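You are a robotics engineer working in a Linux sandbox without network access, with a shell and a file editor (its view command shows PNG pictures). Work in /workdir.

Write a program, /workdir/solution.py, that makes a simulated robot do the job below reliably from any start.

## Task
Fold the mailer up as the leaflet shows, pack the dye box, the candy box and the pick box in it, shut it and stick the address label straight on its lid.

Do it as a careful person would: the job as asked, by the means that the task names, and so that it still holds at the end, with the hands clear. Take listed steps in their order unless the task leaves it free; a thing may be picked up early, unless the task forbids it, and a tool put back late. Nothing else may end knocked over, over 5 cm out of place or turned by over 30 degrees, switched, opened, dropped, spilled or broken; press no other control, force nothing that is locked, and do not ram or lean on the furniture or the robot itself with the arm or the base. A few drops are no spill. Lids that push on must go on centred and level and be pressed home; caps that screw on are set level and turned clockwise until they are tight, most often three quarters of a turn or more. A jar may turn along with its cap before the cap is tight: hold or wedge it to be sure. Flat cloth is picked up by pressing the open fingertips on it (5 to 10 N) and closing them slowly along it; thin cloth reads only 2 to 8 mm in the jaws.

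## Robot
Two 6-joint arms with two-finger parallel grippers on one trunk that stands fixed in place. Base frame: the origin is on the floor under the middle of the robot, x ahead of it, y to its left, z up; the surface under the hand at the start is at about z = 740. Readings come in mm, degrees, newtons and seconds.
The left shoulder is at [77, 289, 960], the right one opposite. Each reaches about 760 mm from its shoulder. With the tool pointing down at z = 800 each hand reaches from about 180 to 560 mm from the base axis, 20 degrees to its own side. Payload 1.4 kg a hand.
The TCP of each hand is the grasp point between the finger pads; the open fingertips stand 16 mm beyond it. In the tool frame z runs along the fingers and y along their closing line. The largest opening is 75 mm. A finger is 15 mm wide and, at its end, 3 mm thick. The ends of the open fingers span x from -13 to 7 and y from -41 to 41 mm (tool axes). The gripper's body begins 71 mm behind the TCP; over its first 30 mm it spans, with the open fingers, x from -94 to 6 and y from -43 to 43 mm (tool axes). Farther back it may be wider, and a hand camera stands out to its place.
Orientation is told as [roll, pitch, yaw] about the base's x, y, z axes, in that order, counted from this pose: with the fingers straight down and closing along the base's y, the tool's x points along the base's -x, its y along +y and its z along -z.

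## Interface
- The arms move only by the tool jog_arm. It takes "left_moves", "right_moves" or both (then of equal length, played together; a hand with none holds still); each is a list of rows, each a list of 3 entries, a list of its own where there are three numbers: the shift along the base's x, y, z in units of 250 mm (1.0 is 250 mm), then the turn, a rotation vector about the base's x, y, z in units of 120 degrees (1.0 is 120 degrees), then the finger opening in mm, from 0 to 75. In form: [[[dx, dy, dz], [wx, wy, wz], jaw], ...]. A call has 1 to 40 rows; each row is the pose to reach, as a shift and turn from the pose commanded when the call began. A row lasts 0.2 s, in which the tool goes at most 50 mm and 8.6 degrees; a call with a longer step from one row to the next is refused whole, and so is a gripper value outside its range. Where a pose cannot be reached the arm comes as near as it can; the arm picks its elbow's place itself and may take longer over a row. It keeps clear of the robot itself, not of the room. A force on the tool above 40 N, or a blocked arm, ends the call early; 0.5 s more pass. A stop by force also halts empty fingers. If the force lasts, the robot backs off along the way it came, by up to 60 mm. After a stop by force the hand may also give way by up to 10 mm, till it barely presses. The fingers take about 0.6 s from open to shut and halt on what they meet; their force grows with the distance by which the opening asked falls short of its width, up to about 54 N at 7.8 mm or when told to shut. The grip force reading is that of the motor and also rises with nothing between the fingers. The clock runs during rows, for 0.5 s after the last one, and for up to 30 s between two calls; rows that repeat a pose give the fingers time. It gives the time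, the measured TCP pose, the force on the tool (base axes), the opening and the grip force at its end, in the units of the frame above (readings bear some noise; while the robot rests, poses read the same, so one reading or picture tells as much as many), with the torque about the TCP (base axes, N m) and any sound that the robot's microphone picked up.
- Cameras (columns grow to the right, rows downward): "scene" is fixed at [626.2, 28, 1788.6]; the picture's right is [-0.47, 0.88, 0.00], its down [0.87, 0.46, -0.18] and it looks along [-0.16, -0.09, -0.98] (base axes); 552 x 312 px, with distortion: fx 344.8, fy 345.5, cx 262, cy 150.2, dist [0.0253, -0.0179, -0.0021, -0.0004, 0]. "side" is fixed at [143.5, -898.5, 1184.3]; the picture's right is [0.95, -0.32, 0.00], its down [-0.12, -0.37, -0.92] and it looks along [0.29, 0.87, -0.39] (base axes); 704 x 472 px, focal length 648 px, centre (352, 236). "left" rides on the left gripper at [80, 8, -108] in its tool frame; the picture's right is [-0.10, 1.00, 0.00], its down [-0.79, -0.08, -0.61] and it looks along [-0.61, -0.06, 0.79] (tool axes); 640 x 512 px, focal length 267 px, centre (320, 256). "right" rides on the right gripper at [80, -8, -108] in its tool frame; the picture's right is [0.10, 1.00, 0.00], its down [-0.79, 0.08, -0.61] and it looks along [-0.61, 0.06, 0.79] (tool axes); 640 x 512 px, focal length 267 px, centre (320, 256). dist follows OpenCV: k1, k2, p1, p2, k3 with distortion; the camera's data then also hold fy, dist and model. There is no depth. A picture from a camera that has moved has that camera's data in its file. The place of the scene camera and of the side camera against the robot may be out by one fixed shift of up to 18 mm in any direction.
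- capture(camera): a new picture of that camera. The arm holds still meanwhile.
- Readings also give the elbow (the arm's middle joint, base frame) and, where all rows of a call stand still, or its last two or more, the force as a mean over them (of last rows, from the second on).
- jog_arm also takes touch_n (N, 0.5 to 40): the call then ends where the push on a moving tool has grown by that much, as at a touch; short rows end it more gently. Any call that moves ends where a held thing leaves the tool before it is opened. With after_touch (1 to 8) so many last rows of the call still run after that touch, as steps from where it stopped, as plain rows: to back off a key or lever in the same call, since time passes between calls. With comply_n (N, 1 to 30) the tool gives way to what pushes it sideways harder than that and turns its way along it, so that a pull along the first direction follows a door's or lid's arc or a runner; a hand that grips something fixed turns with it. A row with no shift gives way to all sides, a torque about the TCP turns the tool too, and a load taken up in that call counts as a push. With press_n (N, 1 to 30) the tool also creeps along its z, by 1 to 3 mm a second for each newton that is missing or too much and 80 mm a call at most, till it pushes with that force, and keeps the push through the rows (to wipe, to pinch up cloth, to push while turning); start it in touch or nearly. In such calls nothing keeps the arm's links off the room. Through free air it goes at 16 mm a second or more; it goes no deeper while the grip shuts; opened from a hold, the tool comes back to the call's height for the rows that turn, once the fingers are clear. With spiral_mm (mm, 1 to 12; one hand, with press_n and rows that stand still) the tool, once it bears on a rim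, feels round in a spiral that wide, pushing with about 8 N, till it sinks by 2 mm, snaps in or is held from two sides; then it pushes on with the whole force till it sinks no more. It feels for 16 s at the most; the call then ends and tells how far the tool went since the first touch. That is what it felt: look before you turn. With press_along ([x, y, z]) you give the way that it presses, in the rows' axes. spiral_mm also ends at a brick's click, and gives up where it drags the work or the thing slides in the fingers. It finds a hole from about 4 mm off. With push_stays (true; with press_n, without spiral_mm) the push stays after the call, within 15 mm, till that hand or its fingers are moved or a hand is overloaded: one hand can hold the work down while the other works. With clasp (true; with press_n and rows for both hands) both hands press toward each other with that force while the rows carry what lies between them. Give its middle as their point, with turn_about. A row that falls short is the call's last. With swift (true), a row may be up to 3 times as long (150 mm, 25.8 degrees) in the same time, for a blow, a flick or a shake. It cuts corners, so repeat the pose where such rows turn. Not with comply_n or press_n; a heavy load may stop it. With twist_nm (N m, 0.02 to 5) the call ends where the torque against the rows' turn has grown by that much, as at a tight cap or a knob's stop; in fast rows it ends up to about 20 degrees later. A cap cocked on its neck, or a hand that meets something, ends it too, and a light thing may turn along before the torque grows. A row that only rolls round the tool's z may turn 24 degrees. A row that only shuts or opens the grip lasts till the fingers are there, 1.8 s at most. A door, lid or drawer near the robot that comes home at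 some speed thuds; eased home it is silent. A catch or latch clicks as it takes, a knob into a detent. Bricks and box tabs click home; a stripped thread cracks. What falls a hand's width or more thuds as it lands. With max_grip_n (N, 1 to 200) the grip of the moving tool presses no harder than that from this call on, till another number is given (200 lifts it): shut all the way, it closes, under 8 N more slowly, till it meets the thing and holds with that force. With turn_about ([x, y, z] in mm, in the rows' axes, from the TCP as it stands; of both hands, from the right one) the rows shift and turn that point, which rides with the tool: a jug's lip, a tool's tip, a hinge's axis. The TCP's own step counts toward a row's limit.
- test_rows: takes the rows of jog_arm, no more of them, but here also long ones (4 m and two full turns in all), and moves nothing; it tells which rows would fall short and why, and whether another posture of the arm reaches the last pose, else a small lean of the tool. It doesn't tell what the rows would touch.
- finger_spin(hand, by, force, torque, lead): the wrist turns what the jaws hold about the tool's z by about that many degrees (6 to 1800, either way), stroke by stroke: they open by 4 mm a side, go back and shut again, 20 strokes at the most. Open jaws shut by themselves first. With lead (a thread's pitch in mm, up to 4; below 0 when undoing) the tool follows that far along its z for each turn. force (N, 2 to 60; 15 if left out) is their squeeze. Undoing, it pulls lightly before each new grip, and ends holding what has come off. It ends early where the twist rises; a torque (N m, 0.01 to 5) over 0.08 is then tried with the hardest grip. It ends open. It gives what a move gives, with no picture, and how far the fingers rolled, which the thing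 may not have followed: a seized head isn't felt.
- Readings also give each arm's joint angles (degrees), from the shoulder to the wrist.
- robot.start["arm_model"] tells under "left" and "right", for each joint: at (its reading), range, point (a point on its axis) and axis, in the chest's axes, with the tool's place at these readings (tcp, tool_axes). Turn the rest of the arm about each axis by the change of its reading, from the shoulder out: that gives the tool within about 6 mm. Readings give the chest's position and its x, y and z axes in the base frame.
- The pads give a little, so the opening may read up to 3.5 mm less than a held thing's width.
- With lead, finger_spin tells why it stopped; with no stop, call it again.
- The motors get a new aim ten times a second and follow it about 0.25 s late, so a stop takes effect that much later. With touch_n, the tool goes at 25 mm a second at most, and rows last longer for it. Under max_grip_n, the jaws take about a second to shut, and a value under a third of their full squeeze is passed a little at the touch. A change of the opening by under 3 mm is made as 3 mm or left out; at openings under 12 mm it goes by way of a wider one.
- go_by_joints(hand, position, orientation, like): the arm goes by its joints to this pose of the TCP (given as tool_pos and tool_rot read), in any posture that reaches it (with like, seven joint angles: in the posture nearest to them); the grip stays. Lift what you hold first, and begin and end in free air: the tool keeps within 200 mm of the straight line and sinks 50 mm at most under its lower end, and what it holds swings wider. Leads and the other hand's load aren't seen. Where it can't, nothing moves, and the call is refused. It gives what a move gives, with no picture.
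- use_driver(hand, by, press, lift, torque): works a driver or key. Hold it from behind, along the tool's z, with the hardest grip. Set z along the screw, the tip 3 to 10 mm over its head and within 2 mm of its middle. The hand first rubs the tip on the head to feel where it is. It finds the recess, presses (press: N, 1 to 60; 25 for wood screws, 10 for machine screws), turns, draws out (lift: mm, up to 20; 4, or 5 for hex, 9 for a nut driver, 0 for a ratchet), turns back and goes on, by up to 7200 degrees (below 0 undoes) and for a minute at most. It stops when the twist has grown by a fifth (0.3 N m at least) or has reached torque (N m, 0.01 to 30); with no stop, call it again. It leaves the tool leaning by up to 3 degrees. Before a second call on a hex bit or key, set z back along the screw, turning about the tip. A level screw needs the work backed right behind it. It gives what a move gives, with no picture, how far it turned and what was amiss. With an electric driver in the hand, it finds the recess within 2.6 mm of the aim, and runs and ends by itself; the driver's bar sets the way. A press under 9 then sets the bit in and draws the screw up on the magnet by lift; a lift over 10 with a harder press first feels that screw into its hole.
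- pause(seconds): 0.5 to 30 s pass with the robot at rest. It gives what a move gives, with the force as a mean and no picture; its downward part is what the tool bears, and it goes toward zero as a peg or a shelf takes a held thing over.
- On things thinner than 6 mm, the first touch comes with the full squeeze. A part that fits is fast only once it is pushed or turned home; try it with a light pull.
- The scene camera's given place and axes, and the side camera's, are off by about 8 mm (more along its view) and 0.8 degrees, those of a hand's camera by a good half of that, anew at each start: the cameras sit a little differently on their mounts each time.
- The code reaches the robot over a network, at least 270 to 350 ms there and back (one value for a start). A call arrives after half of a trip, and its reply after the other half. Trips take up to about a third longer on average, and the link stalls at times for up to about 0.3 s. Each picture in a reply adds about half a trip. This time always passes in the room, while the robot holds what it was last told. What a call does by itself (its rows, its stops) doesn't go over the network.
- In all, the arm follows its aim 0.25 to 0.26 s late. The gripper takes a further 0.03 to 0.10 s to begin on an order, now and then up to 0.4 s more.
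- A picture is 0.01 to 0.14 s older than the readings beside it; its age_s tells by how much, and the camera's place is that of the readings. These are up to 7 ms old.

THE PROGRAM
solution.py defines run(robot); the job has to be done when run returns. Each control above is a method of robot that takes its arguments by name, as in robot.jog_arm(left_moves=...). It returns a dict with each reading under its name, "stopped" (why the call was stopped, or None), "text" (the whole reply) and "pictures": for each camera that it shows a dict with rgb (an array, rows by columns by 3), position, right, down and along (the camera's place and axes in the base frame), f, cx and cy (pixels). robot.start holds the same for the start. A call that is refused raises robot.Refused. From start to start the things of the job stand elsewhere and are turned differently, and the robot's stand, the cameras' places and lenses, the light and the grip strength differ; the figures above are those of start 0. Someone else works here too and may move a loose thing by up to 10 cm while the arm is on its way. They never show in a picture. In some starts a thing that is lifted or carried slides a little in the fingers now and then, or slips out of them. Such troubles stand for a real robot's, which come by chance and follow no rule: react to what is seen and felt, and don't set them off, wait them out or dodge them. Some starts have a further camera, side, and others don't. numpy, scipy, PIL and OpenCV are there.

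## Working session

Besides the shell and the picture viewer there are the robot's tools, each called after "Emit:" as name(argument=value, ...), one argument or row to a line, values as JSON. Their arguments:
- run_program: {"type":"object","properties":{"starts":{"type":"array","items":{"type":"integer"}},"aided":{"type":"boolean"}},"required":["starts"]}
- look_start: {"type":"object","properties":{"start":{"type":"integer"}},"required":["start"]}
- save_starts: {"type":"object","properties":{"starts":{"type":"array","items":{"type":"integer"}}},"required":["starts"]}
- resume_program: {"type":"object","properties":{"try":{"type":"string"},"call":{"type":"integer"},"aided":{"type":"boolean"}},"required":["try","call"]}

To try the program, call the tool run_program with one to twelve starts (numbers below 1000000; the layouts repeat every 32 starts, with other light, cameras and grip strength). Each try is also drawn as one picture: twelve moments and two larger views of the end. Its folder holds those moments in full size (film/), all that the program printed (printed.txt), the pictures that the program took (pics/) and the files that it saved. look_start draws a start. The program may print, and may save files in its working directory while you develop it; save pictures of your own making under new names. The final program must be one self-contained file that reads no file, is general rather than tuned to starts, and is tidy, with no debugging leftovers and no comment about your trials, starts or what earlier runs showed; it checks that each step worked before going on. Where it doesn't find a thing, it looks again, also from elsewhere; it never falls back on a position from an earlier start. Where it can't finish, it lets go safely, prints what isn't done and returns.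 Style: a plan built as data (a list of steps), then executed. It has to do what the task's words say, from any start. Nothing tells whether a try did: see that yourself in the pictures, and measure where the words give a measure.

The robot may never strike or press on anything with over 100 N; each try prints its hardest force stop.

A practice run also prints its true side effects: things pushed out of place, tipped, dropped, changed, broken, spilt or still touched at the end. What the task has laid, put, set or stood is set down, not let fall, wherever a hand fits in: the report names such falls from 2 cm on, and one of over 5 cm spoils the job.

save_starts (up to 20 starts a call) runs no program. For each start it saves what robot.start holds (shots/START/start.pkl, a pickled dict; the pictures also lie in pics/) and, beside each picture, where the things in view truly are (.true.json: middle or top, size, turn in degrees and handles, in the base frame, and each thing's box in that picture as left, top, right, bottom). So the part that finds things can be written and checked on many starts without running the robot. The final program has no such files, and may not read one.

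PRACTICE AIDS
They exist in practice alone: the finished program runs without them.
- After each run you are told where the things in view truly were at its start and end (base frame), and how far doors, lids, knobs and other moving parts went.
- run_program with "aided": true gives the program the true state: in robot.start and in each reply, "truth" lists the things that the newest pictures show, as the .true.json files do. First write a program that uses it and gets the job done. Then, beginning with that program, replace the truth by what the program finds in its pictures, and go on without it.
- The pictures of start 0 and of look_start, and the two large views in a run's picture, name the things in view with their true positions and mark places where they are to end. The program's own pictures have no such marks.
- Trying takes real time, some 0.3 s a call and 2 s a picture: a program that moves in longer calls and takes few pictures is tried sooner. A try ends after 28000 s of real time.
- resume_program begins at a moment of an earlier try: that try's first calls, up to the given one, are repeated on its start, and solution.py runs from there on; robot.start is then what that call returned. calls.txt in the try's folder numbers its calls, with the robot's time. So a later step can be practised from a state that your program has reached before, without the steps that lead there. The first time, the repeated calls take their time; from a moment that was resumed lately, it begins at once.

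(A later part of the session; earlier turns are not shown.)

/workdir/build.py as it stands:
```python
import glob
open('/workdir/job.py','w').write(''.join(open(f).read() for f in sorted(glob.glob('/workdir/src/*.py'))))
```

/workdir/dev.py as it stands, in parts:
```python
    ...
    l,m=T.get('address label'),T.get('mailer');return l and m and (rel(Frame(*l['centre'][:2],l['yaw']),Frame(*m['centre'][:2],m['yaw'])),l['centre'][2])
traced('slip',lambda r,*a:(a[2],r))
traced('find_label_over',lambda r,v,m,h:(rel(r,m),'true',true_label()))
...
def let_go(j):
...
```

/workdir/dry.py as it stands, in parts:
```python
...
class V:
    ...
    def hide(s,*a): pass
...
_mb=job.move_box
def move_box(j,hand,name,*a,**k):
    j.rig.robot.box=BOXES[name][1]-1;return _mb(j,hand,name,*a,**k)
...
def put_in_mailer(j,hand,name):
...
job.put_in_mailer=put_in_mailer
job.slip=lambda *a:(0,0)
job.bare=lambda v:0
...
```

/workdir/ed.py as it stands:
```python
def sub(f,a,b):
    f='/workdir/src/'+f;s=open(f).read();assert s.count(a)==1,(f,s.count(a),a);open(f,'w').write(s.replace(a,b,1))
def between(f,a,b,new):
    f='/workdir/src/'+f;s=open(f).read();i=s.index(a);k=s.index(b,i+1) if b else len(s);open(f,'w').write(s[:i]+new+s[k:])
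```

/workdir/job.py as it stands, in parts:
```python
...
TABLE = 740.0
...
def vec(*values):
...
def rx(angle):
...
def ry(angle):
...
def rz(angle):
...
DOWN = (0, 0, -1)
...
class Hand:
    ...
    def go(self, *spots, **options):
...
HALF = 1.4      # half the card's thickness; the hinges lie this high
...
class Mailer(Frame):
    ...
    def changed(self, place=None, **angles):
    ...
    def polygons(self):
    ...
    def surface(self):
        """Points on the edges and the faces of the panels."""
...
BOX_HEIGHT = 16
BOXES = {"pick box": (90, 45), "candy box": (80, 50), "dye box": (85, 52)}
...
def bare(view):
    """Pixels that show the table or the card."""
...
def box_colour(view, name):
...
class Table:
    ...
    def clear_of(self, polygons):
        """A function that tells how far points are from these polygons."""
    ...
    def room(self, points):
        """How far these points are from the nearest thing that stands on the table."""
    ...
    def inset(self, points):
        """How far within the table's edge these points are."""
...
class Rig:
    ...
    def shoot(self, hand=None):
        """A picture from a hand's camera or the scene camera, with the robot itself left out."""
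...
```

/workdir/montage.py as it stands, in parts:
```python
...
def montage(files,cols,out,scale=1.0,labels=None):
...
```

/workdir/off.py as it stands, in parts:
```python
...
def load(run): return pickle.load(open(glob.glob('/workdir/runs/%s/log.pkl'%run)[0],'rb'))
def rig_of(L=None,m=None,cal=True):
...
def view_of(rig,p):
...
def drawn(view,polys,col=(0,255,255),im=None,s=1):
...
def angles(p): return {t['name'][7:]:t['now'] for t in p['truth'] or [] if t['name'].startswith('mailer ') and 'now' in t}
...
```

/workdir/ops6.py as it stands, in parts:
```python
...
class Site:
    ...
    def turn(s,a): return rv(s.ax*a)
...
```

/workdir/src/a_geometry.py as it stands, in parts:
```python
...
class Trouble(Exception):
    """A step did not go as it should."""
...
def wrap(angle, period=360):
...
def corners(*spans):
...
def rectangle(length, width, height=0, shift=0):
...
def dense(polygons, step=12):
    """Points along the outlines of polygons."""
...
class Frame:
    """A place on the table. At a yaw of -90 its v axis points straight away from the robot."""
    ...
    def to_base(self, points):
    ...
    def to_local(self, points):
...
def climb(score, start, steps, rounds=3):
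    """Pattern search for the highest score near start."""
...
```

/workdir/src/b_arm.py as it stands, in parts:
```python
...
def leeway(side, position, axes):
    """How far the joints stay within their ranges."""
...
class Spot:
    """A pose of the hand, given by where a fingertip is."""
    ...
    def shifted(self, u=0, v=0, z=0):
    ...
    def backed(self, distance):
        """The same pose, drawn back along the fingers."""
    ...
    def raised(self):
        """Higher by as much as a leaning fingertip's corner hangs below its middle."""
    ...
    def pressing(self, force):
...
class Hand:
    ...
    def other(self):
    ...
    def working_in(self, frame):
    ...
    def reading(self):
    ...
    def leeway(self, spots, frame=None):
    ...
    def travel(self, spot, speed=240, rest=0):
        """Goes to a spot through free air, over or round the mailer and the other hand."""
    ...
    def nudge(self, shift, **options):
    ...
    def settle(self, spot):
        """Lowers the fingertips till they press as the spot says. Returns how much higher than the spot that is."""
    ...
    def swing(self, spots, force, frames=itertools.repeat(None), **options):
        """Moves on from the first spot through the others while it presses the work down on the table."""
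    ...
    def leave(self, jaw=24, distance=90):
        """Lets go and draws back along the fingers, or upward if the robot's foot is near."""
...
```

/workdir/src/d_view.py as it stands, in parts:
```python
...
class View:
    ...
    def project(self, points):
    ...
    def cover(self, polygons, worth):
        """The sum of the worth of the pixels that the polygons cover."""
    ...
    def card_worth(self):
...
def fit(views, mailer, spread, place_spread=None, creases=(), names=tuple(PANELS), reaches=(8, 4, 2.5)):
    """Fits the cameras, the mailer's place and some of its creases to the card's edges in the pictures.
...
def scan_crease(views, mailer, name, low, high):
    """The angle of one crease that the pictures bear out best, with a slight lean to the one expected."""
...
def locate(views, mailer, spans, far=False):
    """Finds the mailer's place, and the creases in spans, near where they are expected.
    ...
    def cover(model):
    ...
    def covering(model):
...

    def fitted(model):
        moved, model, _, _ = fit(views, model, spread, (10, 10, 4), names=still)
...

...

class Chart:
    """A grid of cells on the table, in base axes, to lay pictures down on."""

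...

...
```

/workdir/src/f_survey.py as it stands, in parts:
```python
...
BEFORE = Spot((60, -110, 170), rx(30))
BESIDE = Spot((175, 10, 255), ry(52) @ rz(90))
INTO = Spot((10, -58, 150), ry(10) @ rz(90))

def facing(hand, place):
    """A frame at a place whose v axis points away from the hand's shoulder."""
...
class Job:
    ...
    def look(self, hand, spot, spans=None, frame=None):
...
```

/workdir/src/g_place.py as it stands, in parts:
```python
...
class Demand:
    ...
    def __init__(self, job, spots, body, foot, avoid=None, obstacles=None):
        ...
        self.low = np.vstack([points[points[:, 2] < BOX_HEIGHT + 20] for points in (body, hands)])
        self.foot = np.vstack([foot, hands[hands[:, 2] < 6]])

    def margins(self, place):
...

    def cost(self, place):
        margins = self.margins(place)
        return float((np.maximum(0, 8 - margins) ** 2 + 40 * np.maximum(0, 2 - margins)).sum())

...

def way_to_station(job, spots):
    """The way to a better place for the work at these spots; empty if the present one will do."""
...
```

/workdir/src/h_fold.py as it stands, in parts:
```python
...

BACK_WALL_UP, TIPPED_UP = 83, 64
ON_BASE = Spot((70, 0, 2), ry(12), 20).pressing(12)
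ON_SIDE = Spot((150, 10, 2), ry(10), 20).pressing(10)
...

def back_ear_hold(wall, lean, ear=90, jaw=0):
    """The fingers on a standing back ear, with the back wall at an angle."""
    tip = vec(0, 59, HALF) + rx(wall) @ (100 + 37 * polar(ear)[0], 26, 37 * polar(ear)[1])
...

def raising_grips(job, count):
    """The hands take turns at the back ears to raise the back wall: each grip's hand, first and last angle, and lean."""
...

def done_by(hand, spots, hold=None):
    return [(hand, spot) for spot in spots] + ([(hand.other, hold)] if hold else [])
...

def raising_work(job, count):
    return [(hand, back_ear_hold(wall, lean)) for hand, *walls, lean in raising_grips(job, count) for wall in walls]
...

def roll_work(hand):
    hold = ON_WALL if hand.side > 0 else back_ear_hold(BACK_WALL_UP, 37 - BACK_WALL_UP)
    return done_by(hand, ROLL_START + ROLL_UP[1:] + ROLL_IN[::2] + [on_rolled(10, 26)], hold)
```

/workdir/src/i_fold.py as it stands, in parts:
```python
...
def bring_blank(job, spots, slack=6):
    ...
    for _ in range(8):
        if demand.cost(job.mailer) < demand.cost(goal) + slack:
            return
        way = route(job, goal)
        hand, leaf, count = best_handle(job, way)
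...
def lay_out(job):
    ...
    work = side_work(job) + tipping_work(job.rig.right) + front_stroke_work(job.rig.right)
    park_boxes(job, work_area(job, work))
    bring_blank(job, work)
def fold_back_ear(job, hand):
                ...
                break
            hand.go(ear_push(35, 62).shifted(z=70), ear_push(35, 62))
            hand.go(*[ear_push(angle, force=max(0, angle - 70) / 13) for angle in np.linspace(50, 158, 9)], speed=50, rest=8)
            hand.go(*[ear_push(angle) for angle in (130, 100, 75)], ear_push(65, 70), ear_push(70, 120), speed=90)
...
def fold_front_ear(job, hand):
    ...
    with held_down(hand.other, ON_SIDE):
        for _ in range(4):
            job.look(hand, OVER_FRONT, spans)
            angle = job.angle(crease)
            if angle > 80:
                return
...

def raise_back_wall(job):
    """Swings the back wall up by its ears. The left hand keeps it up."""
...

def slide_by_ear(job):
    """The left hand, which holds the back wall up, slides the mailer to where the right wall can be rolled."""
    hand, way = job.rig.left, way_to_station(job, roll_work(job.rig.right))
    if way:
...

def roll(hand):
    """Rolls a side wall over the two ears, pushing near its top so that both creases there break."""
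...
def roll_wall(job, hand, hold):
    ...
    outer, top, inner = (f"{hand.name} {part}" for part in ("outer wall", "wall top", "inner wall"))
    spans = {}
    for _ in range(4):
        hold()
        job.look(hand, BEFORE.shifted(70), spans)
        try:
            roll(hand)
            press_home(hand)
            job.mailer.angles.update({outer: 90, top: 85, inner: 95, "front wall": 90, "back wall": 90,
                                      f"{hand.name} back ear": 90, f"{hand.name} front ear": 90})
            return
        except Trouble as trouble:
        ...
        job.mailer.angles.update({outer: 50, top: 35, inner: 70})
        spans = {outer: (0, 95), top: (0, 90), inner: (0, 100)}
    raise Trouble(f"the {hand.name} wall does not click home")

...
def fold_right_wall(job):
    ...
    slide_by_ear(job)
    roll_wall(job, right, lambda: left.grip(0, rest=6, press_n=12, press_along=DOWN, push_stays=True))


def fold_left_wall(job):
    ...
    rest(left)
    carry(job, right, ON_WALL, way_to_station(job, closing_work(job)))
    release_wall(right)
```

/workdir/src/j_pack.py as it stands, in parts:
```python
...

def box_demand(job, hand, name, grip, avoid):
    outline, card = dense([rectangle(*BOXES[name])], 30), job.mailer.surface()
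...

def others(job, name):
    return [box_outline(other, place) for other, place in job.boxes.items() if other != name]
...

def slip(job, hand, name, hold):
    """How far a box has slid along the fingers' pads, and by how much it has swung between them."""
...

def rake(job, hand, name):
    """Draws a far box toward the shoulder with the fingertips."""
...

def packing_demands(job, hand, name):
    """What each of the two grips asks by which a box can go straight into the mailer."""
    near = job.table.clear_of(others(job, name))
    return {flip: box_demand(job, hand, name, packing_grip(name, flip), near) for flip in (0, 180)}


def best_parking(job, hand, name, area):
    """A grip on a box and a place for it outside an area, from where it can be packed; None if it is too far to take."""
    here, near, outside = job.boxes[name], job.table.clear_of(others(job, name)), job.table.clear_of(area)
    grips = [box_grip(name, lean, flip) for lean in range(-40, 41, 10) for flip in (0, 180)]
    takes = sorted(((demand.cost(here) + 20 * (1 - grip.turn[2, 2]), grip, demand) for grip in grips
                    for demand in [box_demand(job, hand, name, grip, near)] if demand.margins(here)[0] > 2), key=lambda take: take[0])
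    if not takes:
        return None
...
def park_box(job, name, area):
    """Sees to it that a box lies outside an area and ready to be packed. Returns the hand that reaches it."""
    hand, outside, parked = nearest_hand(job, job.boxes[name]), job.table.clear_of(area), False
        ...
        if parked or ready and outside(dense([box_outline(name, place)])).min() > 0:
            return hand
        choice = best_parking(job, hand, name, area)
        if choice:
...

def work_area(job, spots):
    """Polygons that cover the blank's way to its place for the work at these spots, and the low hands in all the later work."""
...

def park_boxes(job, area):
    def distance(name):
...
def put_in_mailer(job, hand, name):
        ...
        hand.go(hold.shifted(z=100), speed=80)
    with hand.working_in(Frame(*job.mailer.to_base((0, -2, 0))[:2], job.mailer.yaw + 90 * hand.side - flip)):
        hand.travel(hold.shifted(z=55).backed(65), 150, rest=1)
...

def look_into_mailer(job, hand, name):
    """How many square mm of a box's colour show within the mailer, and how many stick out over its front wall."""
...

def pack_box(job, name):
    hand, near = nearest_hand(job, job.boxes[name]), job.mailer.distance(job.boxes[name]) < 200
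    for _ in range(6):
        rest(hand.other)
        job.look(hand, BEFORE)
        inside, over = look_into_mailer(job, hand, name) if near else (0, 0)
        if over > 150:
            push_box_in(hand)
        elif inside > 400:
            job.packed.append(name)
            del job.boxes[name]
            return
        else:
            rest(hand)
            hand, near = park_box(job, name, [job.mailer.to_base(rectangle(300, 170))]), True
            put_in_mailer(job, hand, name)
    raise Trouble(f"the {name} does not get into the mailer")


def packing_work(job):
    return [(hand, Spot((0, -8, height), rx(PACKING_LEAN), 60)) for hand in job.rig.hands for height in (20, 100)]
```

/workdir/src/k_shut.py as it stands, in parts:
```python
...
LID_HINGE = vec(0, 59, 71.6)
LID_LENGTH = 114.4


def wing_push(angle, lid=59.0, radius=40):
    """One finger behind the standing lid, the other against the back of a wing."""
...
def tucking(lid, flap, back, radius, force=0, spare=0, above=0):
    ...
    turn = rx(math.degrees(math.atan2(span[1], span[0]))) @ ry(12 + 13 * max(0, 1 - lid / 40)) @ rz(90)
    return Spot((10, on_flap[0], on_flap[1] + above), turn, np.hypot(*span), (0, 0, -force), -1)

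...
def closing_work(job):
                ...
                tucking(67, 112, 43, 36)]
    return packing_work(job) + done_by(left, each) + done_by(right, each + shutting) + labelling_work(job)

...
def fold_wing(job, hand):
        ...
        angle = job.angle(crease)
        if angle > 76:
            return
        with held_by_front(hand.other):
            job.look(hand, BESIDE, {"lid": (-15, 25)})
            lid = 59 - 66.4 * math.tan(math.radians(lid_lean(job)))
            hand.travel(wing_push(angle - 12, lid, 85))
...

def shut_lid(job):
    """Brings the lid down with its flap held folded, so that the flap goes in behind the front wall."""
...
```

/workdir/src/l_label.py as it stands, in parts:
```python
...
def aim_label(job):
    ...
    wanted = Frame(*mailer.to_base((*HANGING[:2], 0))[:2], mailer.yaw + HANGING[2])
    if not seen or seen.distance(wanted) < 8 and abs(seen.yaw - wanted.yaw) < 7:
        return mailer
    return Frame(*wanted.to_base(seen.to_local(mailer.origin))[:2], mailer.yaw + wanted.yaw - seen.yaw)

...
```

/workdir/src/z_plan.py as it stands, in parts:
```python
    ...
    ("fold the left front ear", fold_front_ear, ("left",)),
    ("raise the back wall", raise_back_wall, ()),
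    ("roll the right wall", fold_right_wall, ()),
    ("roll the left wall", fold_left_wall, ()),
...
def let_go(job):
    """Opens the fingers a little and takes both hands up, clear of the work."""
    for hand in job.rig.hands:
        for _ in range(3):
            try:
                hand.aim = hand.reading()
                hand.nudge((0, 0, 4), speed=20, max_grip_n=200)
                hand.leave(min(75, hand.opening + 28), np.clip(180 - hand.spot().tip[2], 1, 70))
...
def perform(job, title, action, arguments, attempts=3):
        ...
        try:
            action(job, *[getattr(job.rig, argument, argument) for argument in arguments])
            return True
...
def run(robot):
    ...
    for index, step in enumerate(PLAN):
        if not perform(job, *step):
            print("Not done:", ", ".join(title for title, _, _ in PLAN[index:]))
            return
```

View /workdir/v/a.png

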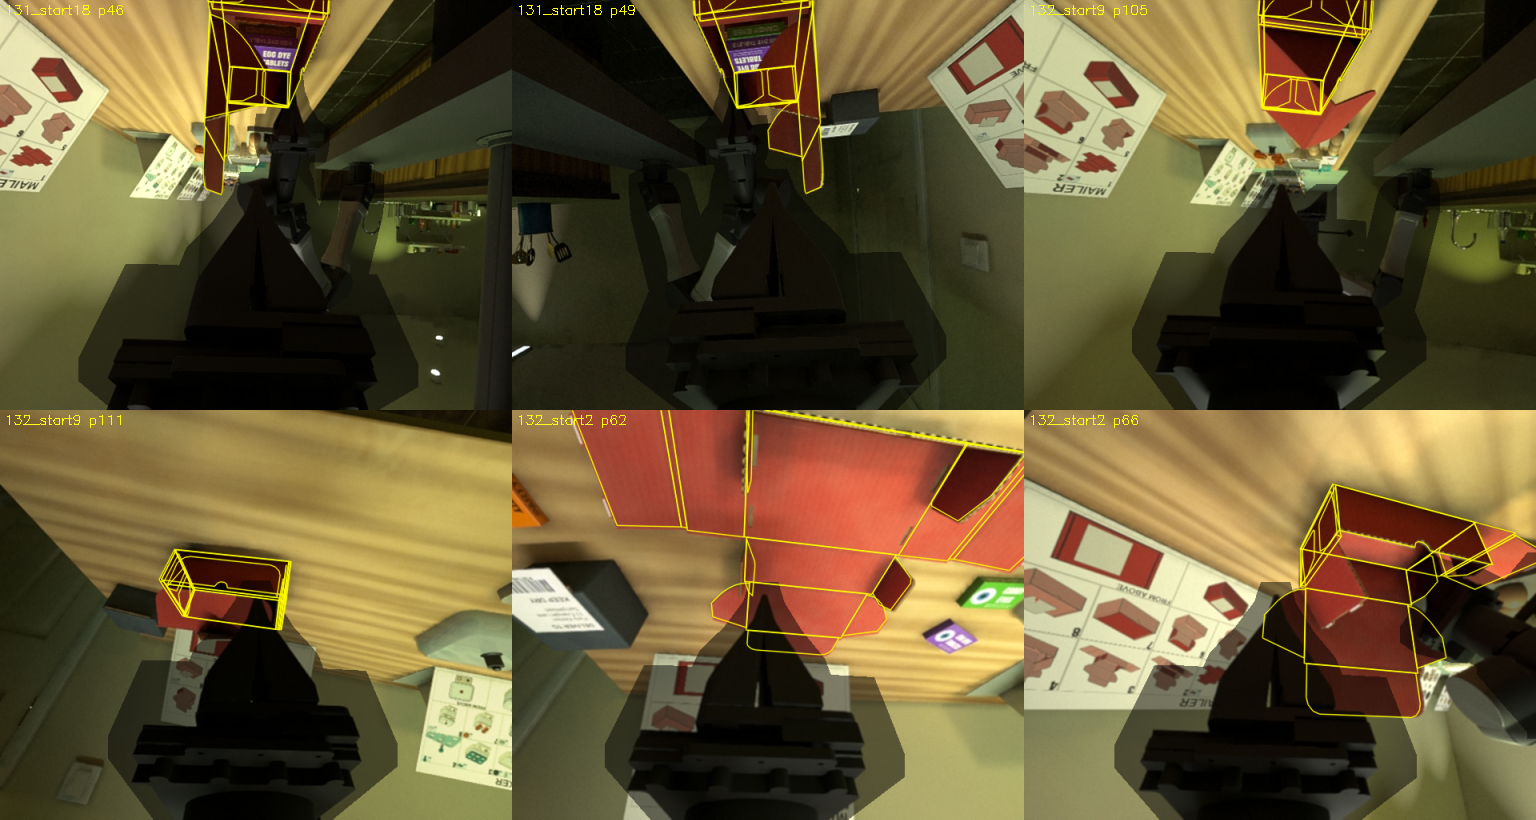

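```bash
cd /workdir; python3 - <<'E'
from off import *
L=load('132_start9');rig=rig_of(L);i=105
p=L['pics'][i];v=view_of(rig,p);l=[l for l in L['looks'] if l['pic']==i][0];m=l['prior'];w=v.card_worth()
print(l['spans'],m,l['seen'],[(t['centre'],t['yaw']) for t in L['pics'][106]['truth']+L['pics'][104]['truth'] if t['name']=='mailer'],angles(L['pics'][106]),angles(L['pics'][107]),v.card.sum())
ims=[]
for a in (30,45,60,75,90):
    mm=m.changed(lid=a);pl,c=climb(lambda pl:v.cover(mm.changed(pl).polygons(),w),(m.x,m.y,m.yaw),(8,8,4));print(a,pl,c)
    if a in(45,):ims.append(drawn(v,mm.changed(pl).polygons(),s=2)[:400,300:1000])
ims.append(cv2.resize(np.dstack([v.card*255]*3).astype(np.uint8),None,fx=2,fy=2)[:400,300:1000])
montage(ims,2,'v/a.png',1,['a','b'])
E
```

```text
{'lid': (20, 95)} Mailer(x=np.float64(419.5195595115592), y=np.float64(-97.60554216657812), yaw=np.float64(-102.99499731934995)) Mailer(x=np.float64(402.1784008345027), y=np.float64(-88.6337352243418), yaw=np.float64(-103.50219511046355)) [([410.0, -96.0, 741.0], -103.0), ([428.0, -93.0, 741.0], -102.0)] {} {} 22362.0
30 [ 395.5 -105.6 -101. ] 17000.0
45 [ 395.5 -105.6 -103. ] 17043.0
60 [ 403.5  -75.6 -103. ] 16469.0
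75 [ 403.5  -71.6 -103. ] 15630.0
90 [ 403.5  -75.6 -103. ] 15316.0
```

View /workdir/v/a.png

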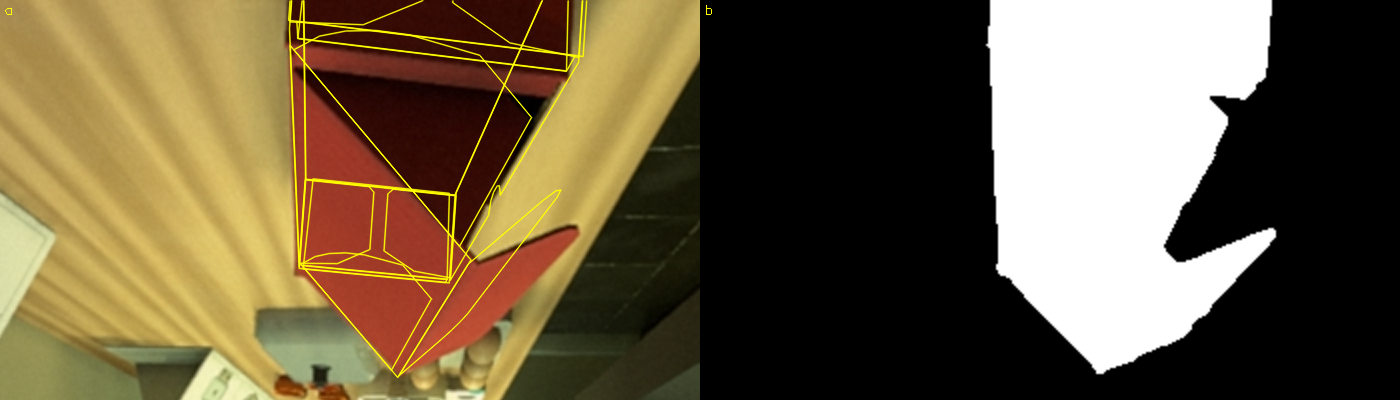

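```bash
cd /workdir; python3 - <<'E'
import sys; sys.path.insert(0,'/workdir')
from ed import *
between('d_view.py','    def fitted(model):','class Chart:','''    def fitted(model, spans):
        moved, model, _, _ = fit(views, model, spread, (10, 10, 4), names=still)
        for name, span in spans.items():
            model.angles[name] = scan_crease(moved, model, name, *span)
        _, model, _, (found, sought) = fit(views, model, spread, (5, 5, 2), tuple(spans), reaches=(4, 2.5))
        return model, found / max(sought, 40)

    if far:
        shifts = corners(range(-120, 121, 30), range(-120, 121, 30), range(-45, 46, 15))
        mailer = max((mailer.changed(shift + (mailer.x, mailer.y, mailer.yaw)) for shift in shifts), key=cover)
    results = [fitted(covering(mailer), spans)]
    if results[0][1] < 0.7:
        results += [fitted(mailer, spans), fitted(covering(results[0][0]), spans)]
        for name, (low, high) in list(spans.items())[:1]:
            start = max((covering(mailer.changed(**{name: angle})) for angle in np.linspace(low, high, 2 + int((high - low) / 15))), key=cover)
            results.append(fitted(start, {**spans, name: (start.angles[name] - 10, start.angles[name] + 10)}))
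    return max(results, key=lambda result: result[1] + cover(result[0]) / 4000 / len(views))


''')
E
python3 build.py; python3 - <<'E'
from off import *
L=load('132_start9');rig=rig_of(L);i=105
p=L['pics'][i];v=view_of(rig,p);l=[l for l in L['looks'] if l['pic']==i][0];m=l['prior']
for sp in (l['spans'],{'lid':(20,95),'tuck flap':(50,110)}):
    s,sh=locate([v],m,sp);print(s,sh,s.angles['lid'],s.angles['tuck flap'])
E
(python3 regress.py 132_start0 132_start28 132_start9 > v/r1.txt &  python3 regress.py 132_start2 132_start3 132_start19 131_start18 > v/r2.txt; wait); cat v/r1.txt v/r2.txt
```

```text
Mailer(x=np.float64(399.03642342934273), y=np.float64(-101.18678053911644), yaw=np.float64(-103.4894083503786)) 0.5714285714285714 49.04009004231056 90
Mailer(x=np.float64(399.65056418129643), y=np.float64(-99.21718469108683), yaw=np.float64(-103.48669723838242)) 0.8114035087719298 50.24105220725229 67.23104263530497
132_start0 42 cpu 0.2/0.7 <.6: 3
   p32 0.90>0.90 ang 13>13 [-2.  1.  0.] [-2.  1.  0.] ['lbe']
   p69 0.36>0.37 ang 7>6 [ 6. -0.  1.] [ 6. -0.  1.] ['bw', 'lbe']
   p73 0.22>0.44 ang 15>13 [ 4. -9.  0.] [ 4. -2. -0.] ['bw', 'rbe']
   p75 0.39>0.39 ang 1>1 [ 5. -1.  1.] [ 5. -1.  1.] ['bw', 'lbe']
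132_start28 40 cpu 0.2/0.7 <.6: 3
   p70 0.40>0.41 ang 15>12 [ 6. -0.  2.] [ 6. -0.  2.] ['bw', 'lbe']
   p73 0.31>0.41 ang 17>10 [ 13. -13.  -0.] [13. -3. -0.] ['bw', 'rbe']
132_start9 62 cpu 0.3/1.0 <.6: 8
   p48 0.16>0.24 ang 31>4 [17. -8. -0.] [24. -9.  2.] ['lbe']
   p104 0.83>0.83 ang 1>1 [ 2. -5. -1.] [ 2. -5. -1.] ['l', 'tf']
   p105 0.52>0.57 ang 0>0 [ 3.  7. -0.] [-0. -6. -0.] ['l']
   p111 0.03>0.56 ang 0>0 [-13.  22. -17.] [-4. -0. -1.] []
132_start2 50 cpu 0.2/1.7 <.6: 6
   p65 0.54>0.52 ang 0>0 [ 2. 12.  6.] [4. 8. 5.] []
   p66 0.64>0.69 ang 47>72 [-1. -0.  0.] [ 0. -0.  1.] ['row', 'rwt', 'riw']
132_start3 46 cpu 0.3/1.6 <.6: 6
   p66 0.39>0.68 ang 0>0 [  3. -24.   0.] [-2.  1. -0.] ['row', 'rwt', 'riw']
   p68 0.41>0.66 ang 0>0 [  2. -25.   1.] [-3.  0.  1.] ['row', 'rwt', 'riw']
   p71 0.43>0.46 ang 0>0 [-2. -7.  0.] [  2. -11.   1.] []
132_start19 40 cpu 0.3/1.5 <.6: 6
   p68 0.52>0.52 ang 0>0 [0. 4. 3.] [0. 4. 3.] []
   p69 0.59>0.70 ang 27>27 [-4.  6.  1.] [-4.  9.  0.] ['row', 'rwt', 'riw']
   p70 0.64>0.64 ang 0>1 [ 2. -7.  1.] [  4. -12.  -1.] ['row', 'rwt', 'riw']
   p71 0.68>0.68 ang 16>16 [ 3. -6.  1.] [ 3. -6.  1.] ['row', 'rwt', 'riw']
131_start18 24 cpu 0.4/1.0 <.6: 3
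   p46 0.52>0.67 ang 76>11 [-0. -5.  0.] [-0. -3.  0.] ['l', 'rlw']
   p49 0.74>0.74 ang 78>78 [4. 7. 0.] [4. 7. 0.] ['l', 'llw']
```

```bash
cd /workdir; python3 - <<'E'
import sys; sys.path.insert(0,'/workdir')
from ed import *
# ---- places
sub('g_place.py','''        self.foot = np.vstack([foot, hands[hands[:, 2] < 6]])
''','''        self.foot = np.vstack([foot, *(hand.mirror @ spot.tip for hand, spot in spots if spot.tip[2] < 6)])
''')
between('g_place.py','def way_to_station(',None,'''def straight_way(start, goal):
    return [Frame(*values) for values in blend([vec(start.x, start.y, start.yaw), vec(goal.x, goal.y, goal.yaw)], 30)]


def way_to_station(job, spots):
    """The way to a better place for the work at these spots; empty if the present one will do."""
    demand = mailer_demand(job, spots)
    goal = best_station(job, demand, job.mailer)
    return [] if demand.cost(job.mailer) < demand.cost(goal) + 6 else straight_way(job.mailer, goal)
''')
sub('i_fold.py','''        if demand.cost(job.mailer) < demand.cost(goal) + slack:
            return
''','''        if demand.cost(job.mailer) < demand.cost(goal) + slack or job.mailer.distance(goal) + 3 * abs(wrap(goal.yaw - job.mailer.yaw)) < 16:
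            return
''')
# ---- back wall
between('h_fold.py','def raising_grips(','def done_by(','''def done_by_turns(job):
    """The hands take turns at the back ears to raise the back wall: each grip's hand and its first and last angle."""
    return zip((job.rig.left, job.rig.right, job.rig.left), (0, *BACK_WALL_STAGES), BACK_WALL_STAGES)


''')
between('h_fold.py','def done_by_turns(','def done_by(','')
sub('h_fold.py','BACK_WALL_UP, TIPPED_UP = 83, 64\n','BACK_WALL, TIPPED_UP = (0, 28, 56, 84), 64       # the back wall comes up in three stages\n')
sub('h_fold.py','''def back_ear_hold(wall, lean, ear=90, jaw=0):
    """The fingers on a standing back ear, with the back wall at an angle."""''','''def back_ear_hold(wall, lean, ear=90, jaw=0):
    """The fingers on a standing back ear, with the back wall at an angle and the hand leaning back from it by another."""''')
between('h_fold.py','def raising_work(','def roll_work(','''def raising_work(job):
    hands = (job.rig.left, job.rig.right, job.rig.left)
    return [(hand, back_ear_hold(wall, 37 - last)) for hand, first, last in zip(hands, BACK_WALL, BACK_WALL[1:]) for wall in (first, last)]


def ear_work(job):
    """The front ears, the back wall and the right wall are all done at one place."""
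    spots = [front_ear_hold(angle) for angle in (14, 90, 158)] + [ON_SIDE]
    return done_by(job.rig.left, spots) + done_by(job.rig.right, spots) + raising_work(job) + roll_work(job.rig.right)


''')
sub('h_fold.py','''    hold = ON_WALL if hand.side > 0 else back_ear_hold(BACK_WALL_UP, 37 - BACK_WALL_UP)
    return done_by(hand, ROLL_START + ROLL_UP[1:] + ROLL_IN[::2] + [on_rolled(10, 26)], hold)''','''    return done_by(hand, ROLL_START + ROLL_UP[1:] + ROLL_IN[::2] + [on_rolled(10, 26)], ON_WALL if hand.side > 0 else None)''')
between('i_fold.py','def raise_back_wall(','def roll(','''def raise_back_wall(job, hand, goal):
    """Takes the back wall over from the other hand and swings it up to an angle by an ear. The hand then keeps it up."""
    crease, lean = f"{hand.name} back ear", 37 - goal
    if job.keeper is not hand:
        if not job.keeper:
            rest(hand.other)
        job.look(hand, BEFORE, {"back wall": (job.angle("back wall") - 20, job.angle("back wall") + 10)})
        first, ear = job.angle("back wall"), np.clip(job.angle(crease), 84, 92)
        take_back_ear(hand, back_ear_hold(first, lean, ear))
        keeper, job.keeper = job.keeper, hand
        if keeper:
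            keeper.leave(distance=70)
            rest(keeper)
        hand.swing([back_ear_hold(wall, lean, np.interp(wall - first, (0, 20), (ear, 90))) for wall in np.linspace(first, goal, 7)],
                   8 if goal < 40 else 12, rest=5, push_stays=True)
        job.mailer.angles.update({"back wall": goal, crease: 90})


def set_back_wall_upright(job):
    """Sees that the back wall stands, and swings it on by as much as the ear has given way in the fingers."""
    hand, hinge = job.keeper, vec(0, 59, HALF)
    for _ in range(4):
        job.look(hand.other, BEFORE, {"back wall": (50, 100)})
        if job.angle("back wall") > 80:
            return
        hold, turns = hand.spot(), map(rx, np.linspace(0, 86 - job.angle("back wall"), 5))
        hand.swing([replace(hold, tip=hinge + turn @ (hold.tip - hinge), turn=turn @ hold.turn) for turn in turns], 14, rest=5, push_stays=True)
    raise Trouble("the back wall does not come up")


''')
sub('i_fold.py','''    spans = {}
    for _ in range(4):
        hold()
        job.look(hand, BEFORE.shifted(70), spans)
''','''    for _ in range(4):
        hold()
        job.look(hand, BEFORE.shifted(70), {outer: (0, 95), top: (0, 90), inner: (0, 100)} if job.angle(inner) > 45 or job.angle(outer) > 5 else {})
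''')
sub('i_fold.py','''        spans = {outer: (0, 95), top: (0, 90), inner: (0, 100)}
''','')
sub('i_fold.py','''    slide_by_ear(job)
    roll_wall(job, right, lambda: left.grip(0, rest=6, press_n=12, press_along=DOWN, push_stays=True))
''','''    roll_wall(job, right, lambda: left.grip(0, rest=6, press_n=12, press_along=DOWN, push_stays=True))
    job.keeper = None
''')
sub('i_fold.py','''    carry(job, right, ON_WALL, way_to_station(job, closing_work(job)))
    release_wall(right)''','''    carry(job, right, ON_WALL, straight_way(job.mailer, job.folded))
    release_wall(right)


def bring_mailer(job):
    """Slides the folded mailer back to its place for packing and shutting, if it has strayed. Tells whether it had."""
    mailer, goal = job.mailer, job.folded
    if mailer.distance(goal) < 30 and mailer.x > goal.x - 14 and abs(wrap(mailer.yaw - goal.yaw)) < 9:
        return False
    hand = max(job.rig.hands, key=lambda each: min(each.leeway([ON_WALL], place) for place in (mailer, goal)))
    rest(hand.other)
    take_wall(hand, ON_WALL, 85)
    carry(job, hand, ON_WALL, straight_way(mailer, goal))
    release_wall(hand)
    return True''')
sub('i_fold.py','''            hand.go(ear_push(35, 62).shifted(z=70), ear_push(35, 62))
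''','''            hand.travel(ear_push(35, 62).shifted(z=70))
            hand.go(ear_push(35, 62))
''')
sub('z_plan.py','''    ("raise the back wall", raise_back_wall, ()),
''','''    ("lift the back wall", raise_back_wall, ("left", BACK_WALL[1])),
    ("raise the back wall", raise_back_wall, ("right", BACK_WALL[2])),
    ("stand the back wall up", raise_back_wall, ("left", BACK_WALL[3])),
    ("set the back wall upright", set_back_wall_upright, ()),
''')
sub('z_plan.py','''    """Opens the fingers a little and takes both hands up, clear of the work."""
    for hand in job.rig.hands:
        for _ in range(3):
            try:
                hand.aim = hand.reading()
''','''    """Opens the fingers a little and takes the hands up, clear of the work, but for one that keeps the back wall up."""
    for hand in job.rig.hands:
        for _ in range(0 if hand is job.keeper else 3):
            try:
''')
sub('z_plan.py','getattr(job.rig, argument, argument)','getattr(job.rig, str(argument), argument)')
sub('z_plan.py','''        if not perform(job, *step):
''','''        if not perform(job, *step):
            job.keeper = None
            let_go(job)
''')
# ---- boxes
between('j_pack.py','def box_demand(','def others(','''def box_demand(job, hand, name, grip, avoid, mailer=None):
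    outline, card = dense([rectangle(*BOXES[name])], 30), (mailer or job.mailer).surface()
    standing = card[card[:, 2] > TABLE + 30]
    return Demand(job, done_by(hand, [grip, grip.shifted(z=70)]), outline, outline * 1.3, avoid, standing if len(standing) else None)


''')
between('j_pack.py','def rake(','def packing_demands(','''def taking_demands(job, hand, name):
    """Grips by which a box may be picked up, each with what it asks."""
    near = job.table.clear_of(others(job, name))
    return [(grip, box_demand(job, hand, name, grip, near)) for lean in range(-40, 41, 10) for flip in (0, 180)
            for grip in [box_grip(name, lean, flip)]]


def drag_box(job, hand, name):
    """Draws a box that the hand cannot take to a handier place, with the fingertips pressed on its top."""
    here, outline = job.boxes[name], dense([rectangle(*BOXES[name])], 30)
    demands = [demand for _, demand in taking_demands(job, hand, name)]
    near, card = job.table.clear_of(others(job, name)), job.table.clear_of(job.mailer.polygons())

    def cost(goal):
        swept = np.vstack([place.to_base(outline) for place in straight_way(here, goal)])
        tight = np.maximum(0, (12 - near(swept).min(), 12 - job.table.room(swept).min(), -job.table.inset(swept).min(), -card(swept).min() / 2))
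        return min(demand.cost(goal) for demand in demands) + 10 * tight.sum() + goal.distance(here) / 5

    goal = min((Frame(here.x + x, here.y + y, here.yaw) for x, y in corners(range(-135, 136, 30), range(-135, 136, 30))), key=cost)
    frame = facing(hand, here)
    shift = frame.to_local(goal.origin) @ hand.mirror
    spots = [Spot((0, 0, BOX_HEIGHT + 1), rx(lean) @ rz(yaw), 20).raised() for lean in range(-30, 46, 5) for yaw in (0, 45, -45)]
    spot = min(spots, key=lambda spot: Demand(job, done_by(hand, [spot, spot.shifted(*shift), spot.shifted(z=40)]), outline, outline, near).cost(frame)
               + 9 * (3 - np.trace(spot.turn)))
    with hand.working_in(frame):
        hand.travel(spot.shifted(z=70))
        hand.go(spot.shifted(z=14), rest=1)
        height = hand.settle(spot.pressing(5))
        hand.go(spot.pressing(5).shifted(*shift).shifted(z=height), speed=40, rest=1)
        hand.go(spot.shifted(*shift).shifted(z=70), speed=80)
    job.boxes[name] = goal


''')
sub('j_pack.py','''    return {flip: box_demand(job, hand, name, packing_grip(name, flip), near) for flip in (0, 180)}
''','''    mailer = job.mailer if job.angle("back wall") > 45 else job.folded
    return {flip: box_demand(job, hand, name, packing_grip(name, flip), near, mailer) for flip in (0, 180)}
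''')
between('j_pack.py','    grips = [box_grip(name, lean, flip) for lean','    if not takes:','''    takes = sorted(((demand.cost(here) + 20 * (1 - grip.turn[2, 2]), grip, demand) for grip, demand in taking_demands(job, hand, name)
                    if demand.allows(here)), key=lambda take: take[0])
''')
sub('j_pack.py','None if it is too far to take."""','None if it cannot be taken."""')
sub('j_pack.py','            rake(job, hand, name)','            drag_box(job, hand, name)')
sub('g_place.py','''    def cost(self, place):
''','''    def allows(self, place):
        """Whether the hands get to their spots at all."""
        reach, things, _, _, _, _, slab, *card = self.margins(place)
        return min(reach - 2, things + 5, slab, *card) > 0

    def cost(self, place):
''')
between('j_pack.py','def work_area(','def park_boxes(','''def plan_places(job, spots):
    """Chooses the place for packing. Returns polygons that cover the mailer and the low hands at all places on the way there."""
    free, rig = job.table.clear_of([]), job.rig
    stages = [(spots, {}), (front_wall_work(rig.right), {}), (ear_work(job), {"front wall": 90}),
              (roll_work(rig.left), {"back wall": 90, **rolled(rig.right)}), (closing_work(job), rolled(rig.left))]
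    area, mailer = [], job.mailer
    for work, angles in stages:
        demand = mailer_demand(job, work, mailer.changed(**angles), free)
        place = best_station(job, demand, mailer)
        for each in [mailer] + (route(job, place) if work is spots else straight_way(mailer, place)):
            mailer = mailer.changed((each.x, each.y, each.yaw), **angles)
            area += mailer.polygons()
        area += [place.to_base(rectangle(24, 24) + point) for point in demand.low]
    job.folded = mailer
    return area


''')
sub('i_fold.py','park_boxes(job, work_area(job, work))','park_boxes(job, plan_places(job, work))')
sub('i_fold.py','''            job.mailer.angles.update({outer: 90, top: 85, inner: 95, "front wall": 90, "back wall": 90,
                                      f"{hand.name} back ear": 90, f"{hand.name} front ear": 90})
''','''            job.mailer.angles.update(rolled(hand))
''')
sub('h_fold.py','''def done_by(''','''def rolled(hand):
    """The creases' angles once the side wall at this hand is home."""
    own = {"outer wall": 90, "wall top": 85, "inner wall": 95, "back ear": 90, "front ear": 90}
    return {"front wall": 90, "back wall": 90, **{f"{hand.name} {part}": angle for part, angle in own.items()}}


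def done_by(''')
sub('j_pack.py','{"back wall": 90, **rolled(rig.right)}','rolled(rig.right)')
between('j_pack.py','def slip(','def move_box(','''def held_box(hand, name, hold, slid=0, swung=0):
    """The corners of a box in the fingers, if it has slid along their pads and swung between them by so much."""
    (length, width), spot = BOXES[name], hand.spot()
    block = corners((-length / 2, length / 2), (-width / 2, width / 2), (0, BOX_HEIGHT)) - hold.tip + (slid, 0, -5)
    return hand.frame.to_base((((block @ ry(swung).T + (0, 0, 5)) @ hold.turn @ spot.turn.T) + spot.tip) @ hand.mirror)


def sits_well(view, hand, name, hold):
    """Whether a box is still in the fingers as it was taken, and by how much it has swung between them."""
    worth = np.where(box_colour(view, name), view.open, -view.open * bare(view))

    def score(values):
        points = held_box(hand, name, hold, *values)
        return view.cover([points[cv2.convexHull(view.project(points).astype(np.float32), returnPoints=False).ravel()]], worth)

    slid, swung = climb(score, max(corners(range(-32, 33, 8), range(-75, 76, 15)), key=score), (4, 8))[0]
    return abs(slid) < 9 and abs(swung) < 16, swung


''')
between('j_pack.py','    with hand.working_in(Frame(*job.mailer.to_base((0, -2, 0))','def look_into_mailer(','''    for _ in range(2):
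        expected = job.mailer.place()
        with hand.working_in(Frame(*expected.to_base((0, -2, 0))[:2], expected.yaw + 90 * hand.side - flip)):
            hand.travel(hold.shifted(z=55).backed(65), 150, rest=1)
            view = job.rig.shoot(hand)
            fast, swung = sits_well(view, hand, name, hold) if holds_box(hand, name) else (True, 0)
            view.hide([held_box(hand, name, hold)], 8)
            if not fast:
                break
            if not job.recognise([view], {}, 0.45) or job.mailer.distance(expected) < 12:
                hand.go(hold.shifted(z=85), speed=80)
                set_box_down(job, hand, name, hold, 2 * HALF + BOX_HEIGHT * len(job.packed))
                return
    with hand.working_in(here):
        hand.travel(hold.shifted(z=100), 150)
        hand.go(hold.shifted(u=np.clip(swung, -30, 30), z=50), speed=80)
        set_box_down(job, hand, name, hold)


''')
between('j_pack.py','def pack_box(','def packing_work(','''def pack_box(job, name):
    hand, near = nearest_hand(job, job.boxes[name]), job.mailer.distance(job.boxes[name]) < 200
    for _ in range(8):
        rest(hand.other)
        job.look(hand, BEFORE)
        inside, over = look_into_mailer(job, hand, name) if near else (0, 0)
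        if over > 150:
            push_box_in(hand)
        elif inside > 400:
            job.packed.append(name)
            del job.boxes[name]
            return
        elif not bring_mailer(job):
            rest(hand)
            hand, parked = park_box(job, name, [job.mailer.to_base(rectangle(300, 170))])
            if parked:
                job.look(hand, BEFORE)
            put_in_mailer(job, hand, name)
            near = True
    raise Trouble(f"the {name} does not get into the mailer")


''')
sub('j_pack.py','ready to be packed. Returns the hand that reaches it."""','ready to be packed. Returns the hand for it and whether it was moved."""')
sub('j_pack.py','''            return hand
        choice''','''            return hand, parked
        choice''')
# ---- lid
sub('k_shut.py','''def wing_push(''','''AGAINST_FRONT = Spot((0, -63, 30), rx(32) @ ry(35) @ rz(90))


def wing_push(''')
sub('k_shut.py','''LID_LENGTH = 114.4


AGAINST''','''LID_LENGTH = 114.4
AGAINST''')
sub('k_shut.py','''    return Spot((10, on_flap[0], on_flap[1] + above), turn, np.hypot(*span), (0, 0, -force), -1)''','''    return Spot((10, *(on_flap + above * along)), turn, np.hypot(*span), (0, 0, -force), -1)''')
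sub('k_shut.py','done_by(left, each) + done_by(right','done_by(left, each + [AGAINST_FRONT]) + done_by(right')
sub('k_shut.py','''        if angle > 76:
            return
        with held_by_front''','''        if angle > 76:
            return
        if bring_mailer(job):
            continue
        with held_by_front''')
between('k_shut.py','def shut_lid(',None,'''def tuck_in(job, hand):
    """Brings the lid down with its flap held folded, so that the flap goes in behind the front wall."""
    first, flap = lid_lean(job), min(90, job.angle("tuck flap"))

    def lowering(start, end):
        return [tucking(lid, 113, 20 + 0.35 * lid, 44 - 0.1 * lid, 5) for lid in np.linspace(start, end, 5)]

    hand.travel(tucking(first, flap, 0, 44, spare=10, above=50))
    hand.go(tucking(first, flap, 0, 44, spare=10, above=15))
    hand.go(tucking(first, flap + 10, 10, 44, 3, 8), tucking(first, 108, 17, 44, 5, 4), tucking(first, 113, 20, 44, 5), speed=30, rest=2)
    if first < 25:
        hand.other.travel(AGAINST_FRONT.backed(50))
        hand.other.go(AGAINST_FRONT, speed=60, rest=1)
        hand.go(*lowering(first, 34), speed=40, rest=1)
        job.mailer.angles["lid"] = first = 34
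        hand.other.go(AGAINST_FRONT.shifted(60, -15, 10), AGAINST_FRONT.shifted(150, -15, 60), speed=120)
        rest(hand.other)
    hand.go(*lowering(first, 55), speed=40, rest=1)
    hand.go(*[tucking(lid, 112, 20 + 0.35 * lid, 44 - 0.12 * lid, 5) for lid in (61, 67)], speed=30, rest=1)
    hand.go(on_lid(68, -5, 5, 15), speed=30, rest=1)
    hand.go(on_lid(80, -10, 5, 5), on_lid(90, -12, 14, 0), speed=30, rest=3)
    hand.nudge((0, 0, 60), speed=120)
    job.mailer.angles.update({"lid": 90, "tuck flap": 90})


def shut_lid(job):
    hand = job.rig.right
    for _ in range(4):
        look_from_front(job, hand.other, {"lid": (-15, 95)})
        rest(hand.other)
        job.look(hand, ASIDE, {"lid": (-15, 95), "tuck flap": (50, 110)})
        if job.angle("lid") > 85:
            return
        tuck_in(job, hand)
    raise Trouble("the lid does not stay shut")
''')
sub('f_survey.py','INTO = Spot(','ASIDE = Spot((205, 10, 245), ry(42) @ rz(90))\nINTO = Spot(')
sub('l_label.py','''    if not seen or seen.distance(wanted) < 8 and abs(seen.yaw - wanted.yaw) < 7:
        return mailer
''','''    if not seen or not 1 < max(seen.distance(wanted) / 8, abs(seen.yaw - wanted.yaw) / 7) < 4:
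        return mailer
''')
E
sed -i "s/^traced('slip',lambda r,\*a:(a\[2\],r))/traced('sits_well',lambda r,*a:(a[2],r));traced('drag_box',lambda r,j,h,n:(n,j.boxes[n]));traced('bring_mailer',lambda r,j:r) if 0 else None/" dev.py
sed -i "s/^job.slip=lambda \*a:(0,0)/job.sits_well=lambda *a:(True,0)/; s/^job.locate=.*/job.locate=lambda views,m,spans,far=False:(m.changed(),1)/" dry.py
python3 build.py; python3 -c "import job"; python3 st.py ear close 2>&1 | head -40
```

```text
 0 f240 L566,-368 |ear 415,-34,-90  |close 436,-71,-99 
 1 f188 L430,-349 |ear 376,71,-84 H3 B4 |close 376,30,-90 H2 S3
 2 f156 L466,-403 |ear 356,11,-90 H3 B6 S3 |close 366,11,-90 H2 S3
 3 f244 L546,-272 |ear 382,-19,-90  |close 366,-30,-90 S3
 4 f160 L518,-384 |ear 351,-8,-87 B5 S4 |close 386,-41,-99 S3
 5 f240 L598,-414 |ear 390,-60,-90  |close 436,-82,-99 
 6 f184 L566,-320 |ear 371,-49,-90  |close 439,-75,-99 
 7 f184 L566,-400 |ear 375,-52,-90  |close 436,-75,-99 
 8 f200 L546,-352 |ear 375,-41,-90  |close 421,-94,-102 S5
 9 f228 L610,-427 |ear 409,-75,-90  |close 418,-101,-102 H5 S4
10 f236 L590,-324 |ear 377,-52,-90  |close 420,-94,-102 S4
11 f196 L570,-403 |ear 377,-52,-90  |close 418,-98,-102 H5 S4
12 f150 L522,-310 |ear 350,0,-87 B4 S4 |close 385,-41,-98 S3
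13 f200 L590,-324 |ear 375,-26,-90  |close 375,-26,-90 S3
14 f244 L538,-388 |ear 394,-98,-93  |close 419,-98,-102 S4
15 f348 L706,-409 |ear 423,-68,-90  |close 420,-94,-102 S4
16 f304 L690,-429 |ear 416,-79,-90  |close 419,-98,-102 H5 S4
17 f248 L634,-251 |ear 417,-11,-90  |close 407,-19,-90 S3
18 f244 L570,-323 |ear 376,-49,-90  |close 437,-82,-99 
19 f150 L426,-350 |ear 384,82,-72 H3 B4 |close 384,30,-90 H2 S3
20 f244 L646,-427 |ear 388,-60,-90  |close 431,-86,-100 
21 f340 L654,-308 |ear 440,-38,-90  |close 442,-68,-98 
22 f300 L706,-408 |ear 425,-64,-90  |close 421,-94,-102 S5
23 f244 L638,-417 |ear 400,-68,-90  |close 419,-98,-102 H5 S4
24 f192 L486,-352 |ear 361,41,-90 H4 S5 |close 392,-56,-102 H3 S3
25 f196 L562,-319 |ear 383,-49,-90  |close 436,-71,-99 
26 f240 L614,-344 |ear 384,-56,-90  |close 442,-68,-98 
27 f150 L450,-402 |ear 340,-26,-92 H2 B3 S1 |close 366,-26,-90 H2 S3
28 f240 L554,-284 |ear 378,-41,-90  |close 430,-90,-99 S6
29 f150 L454,-253 |ear 331,34,-90 R6 H1 S-1 |close 366,30,-90 H2 S3
30 f240 L574,-271 |ear 415,38,-90  |close 390,30,-90 S3
31 f192 L478,-277 |ear 351,4,-90 H2 S2 |close 395,-86,-104 H6 S3
```

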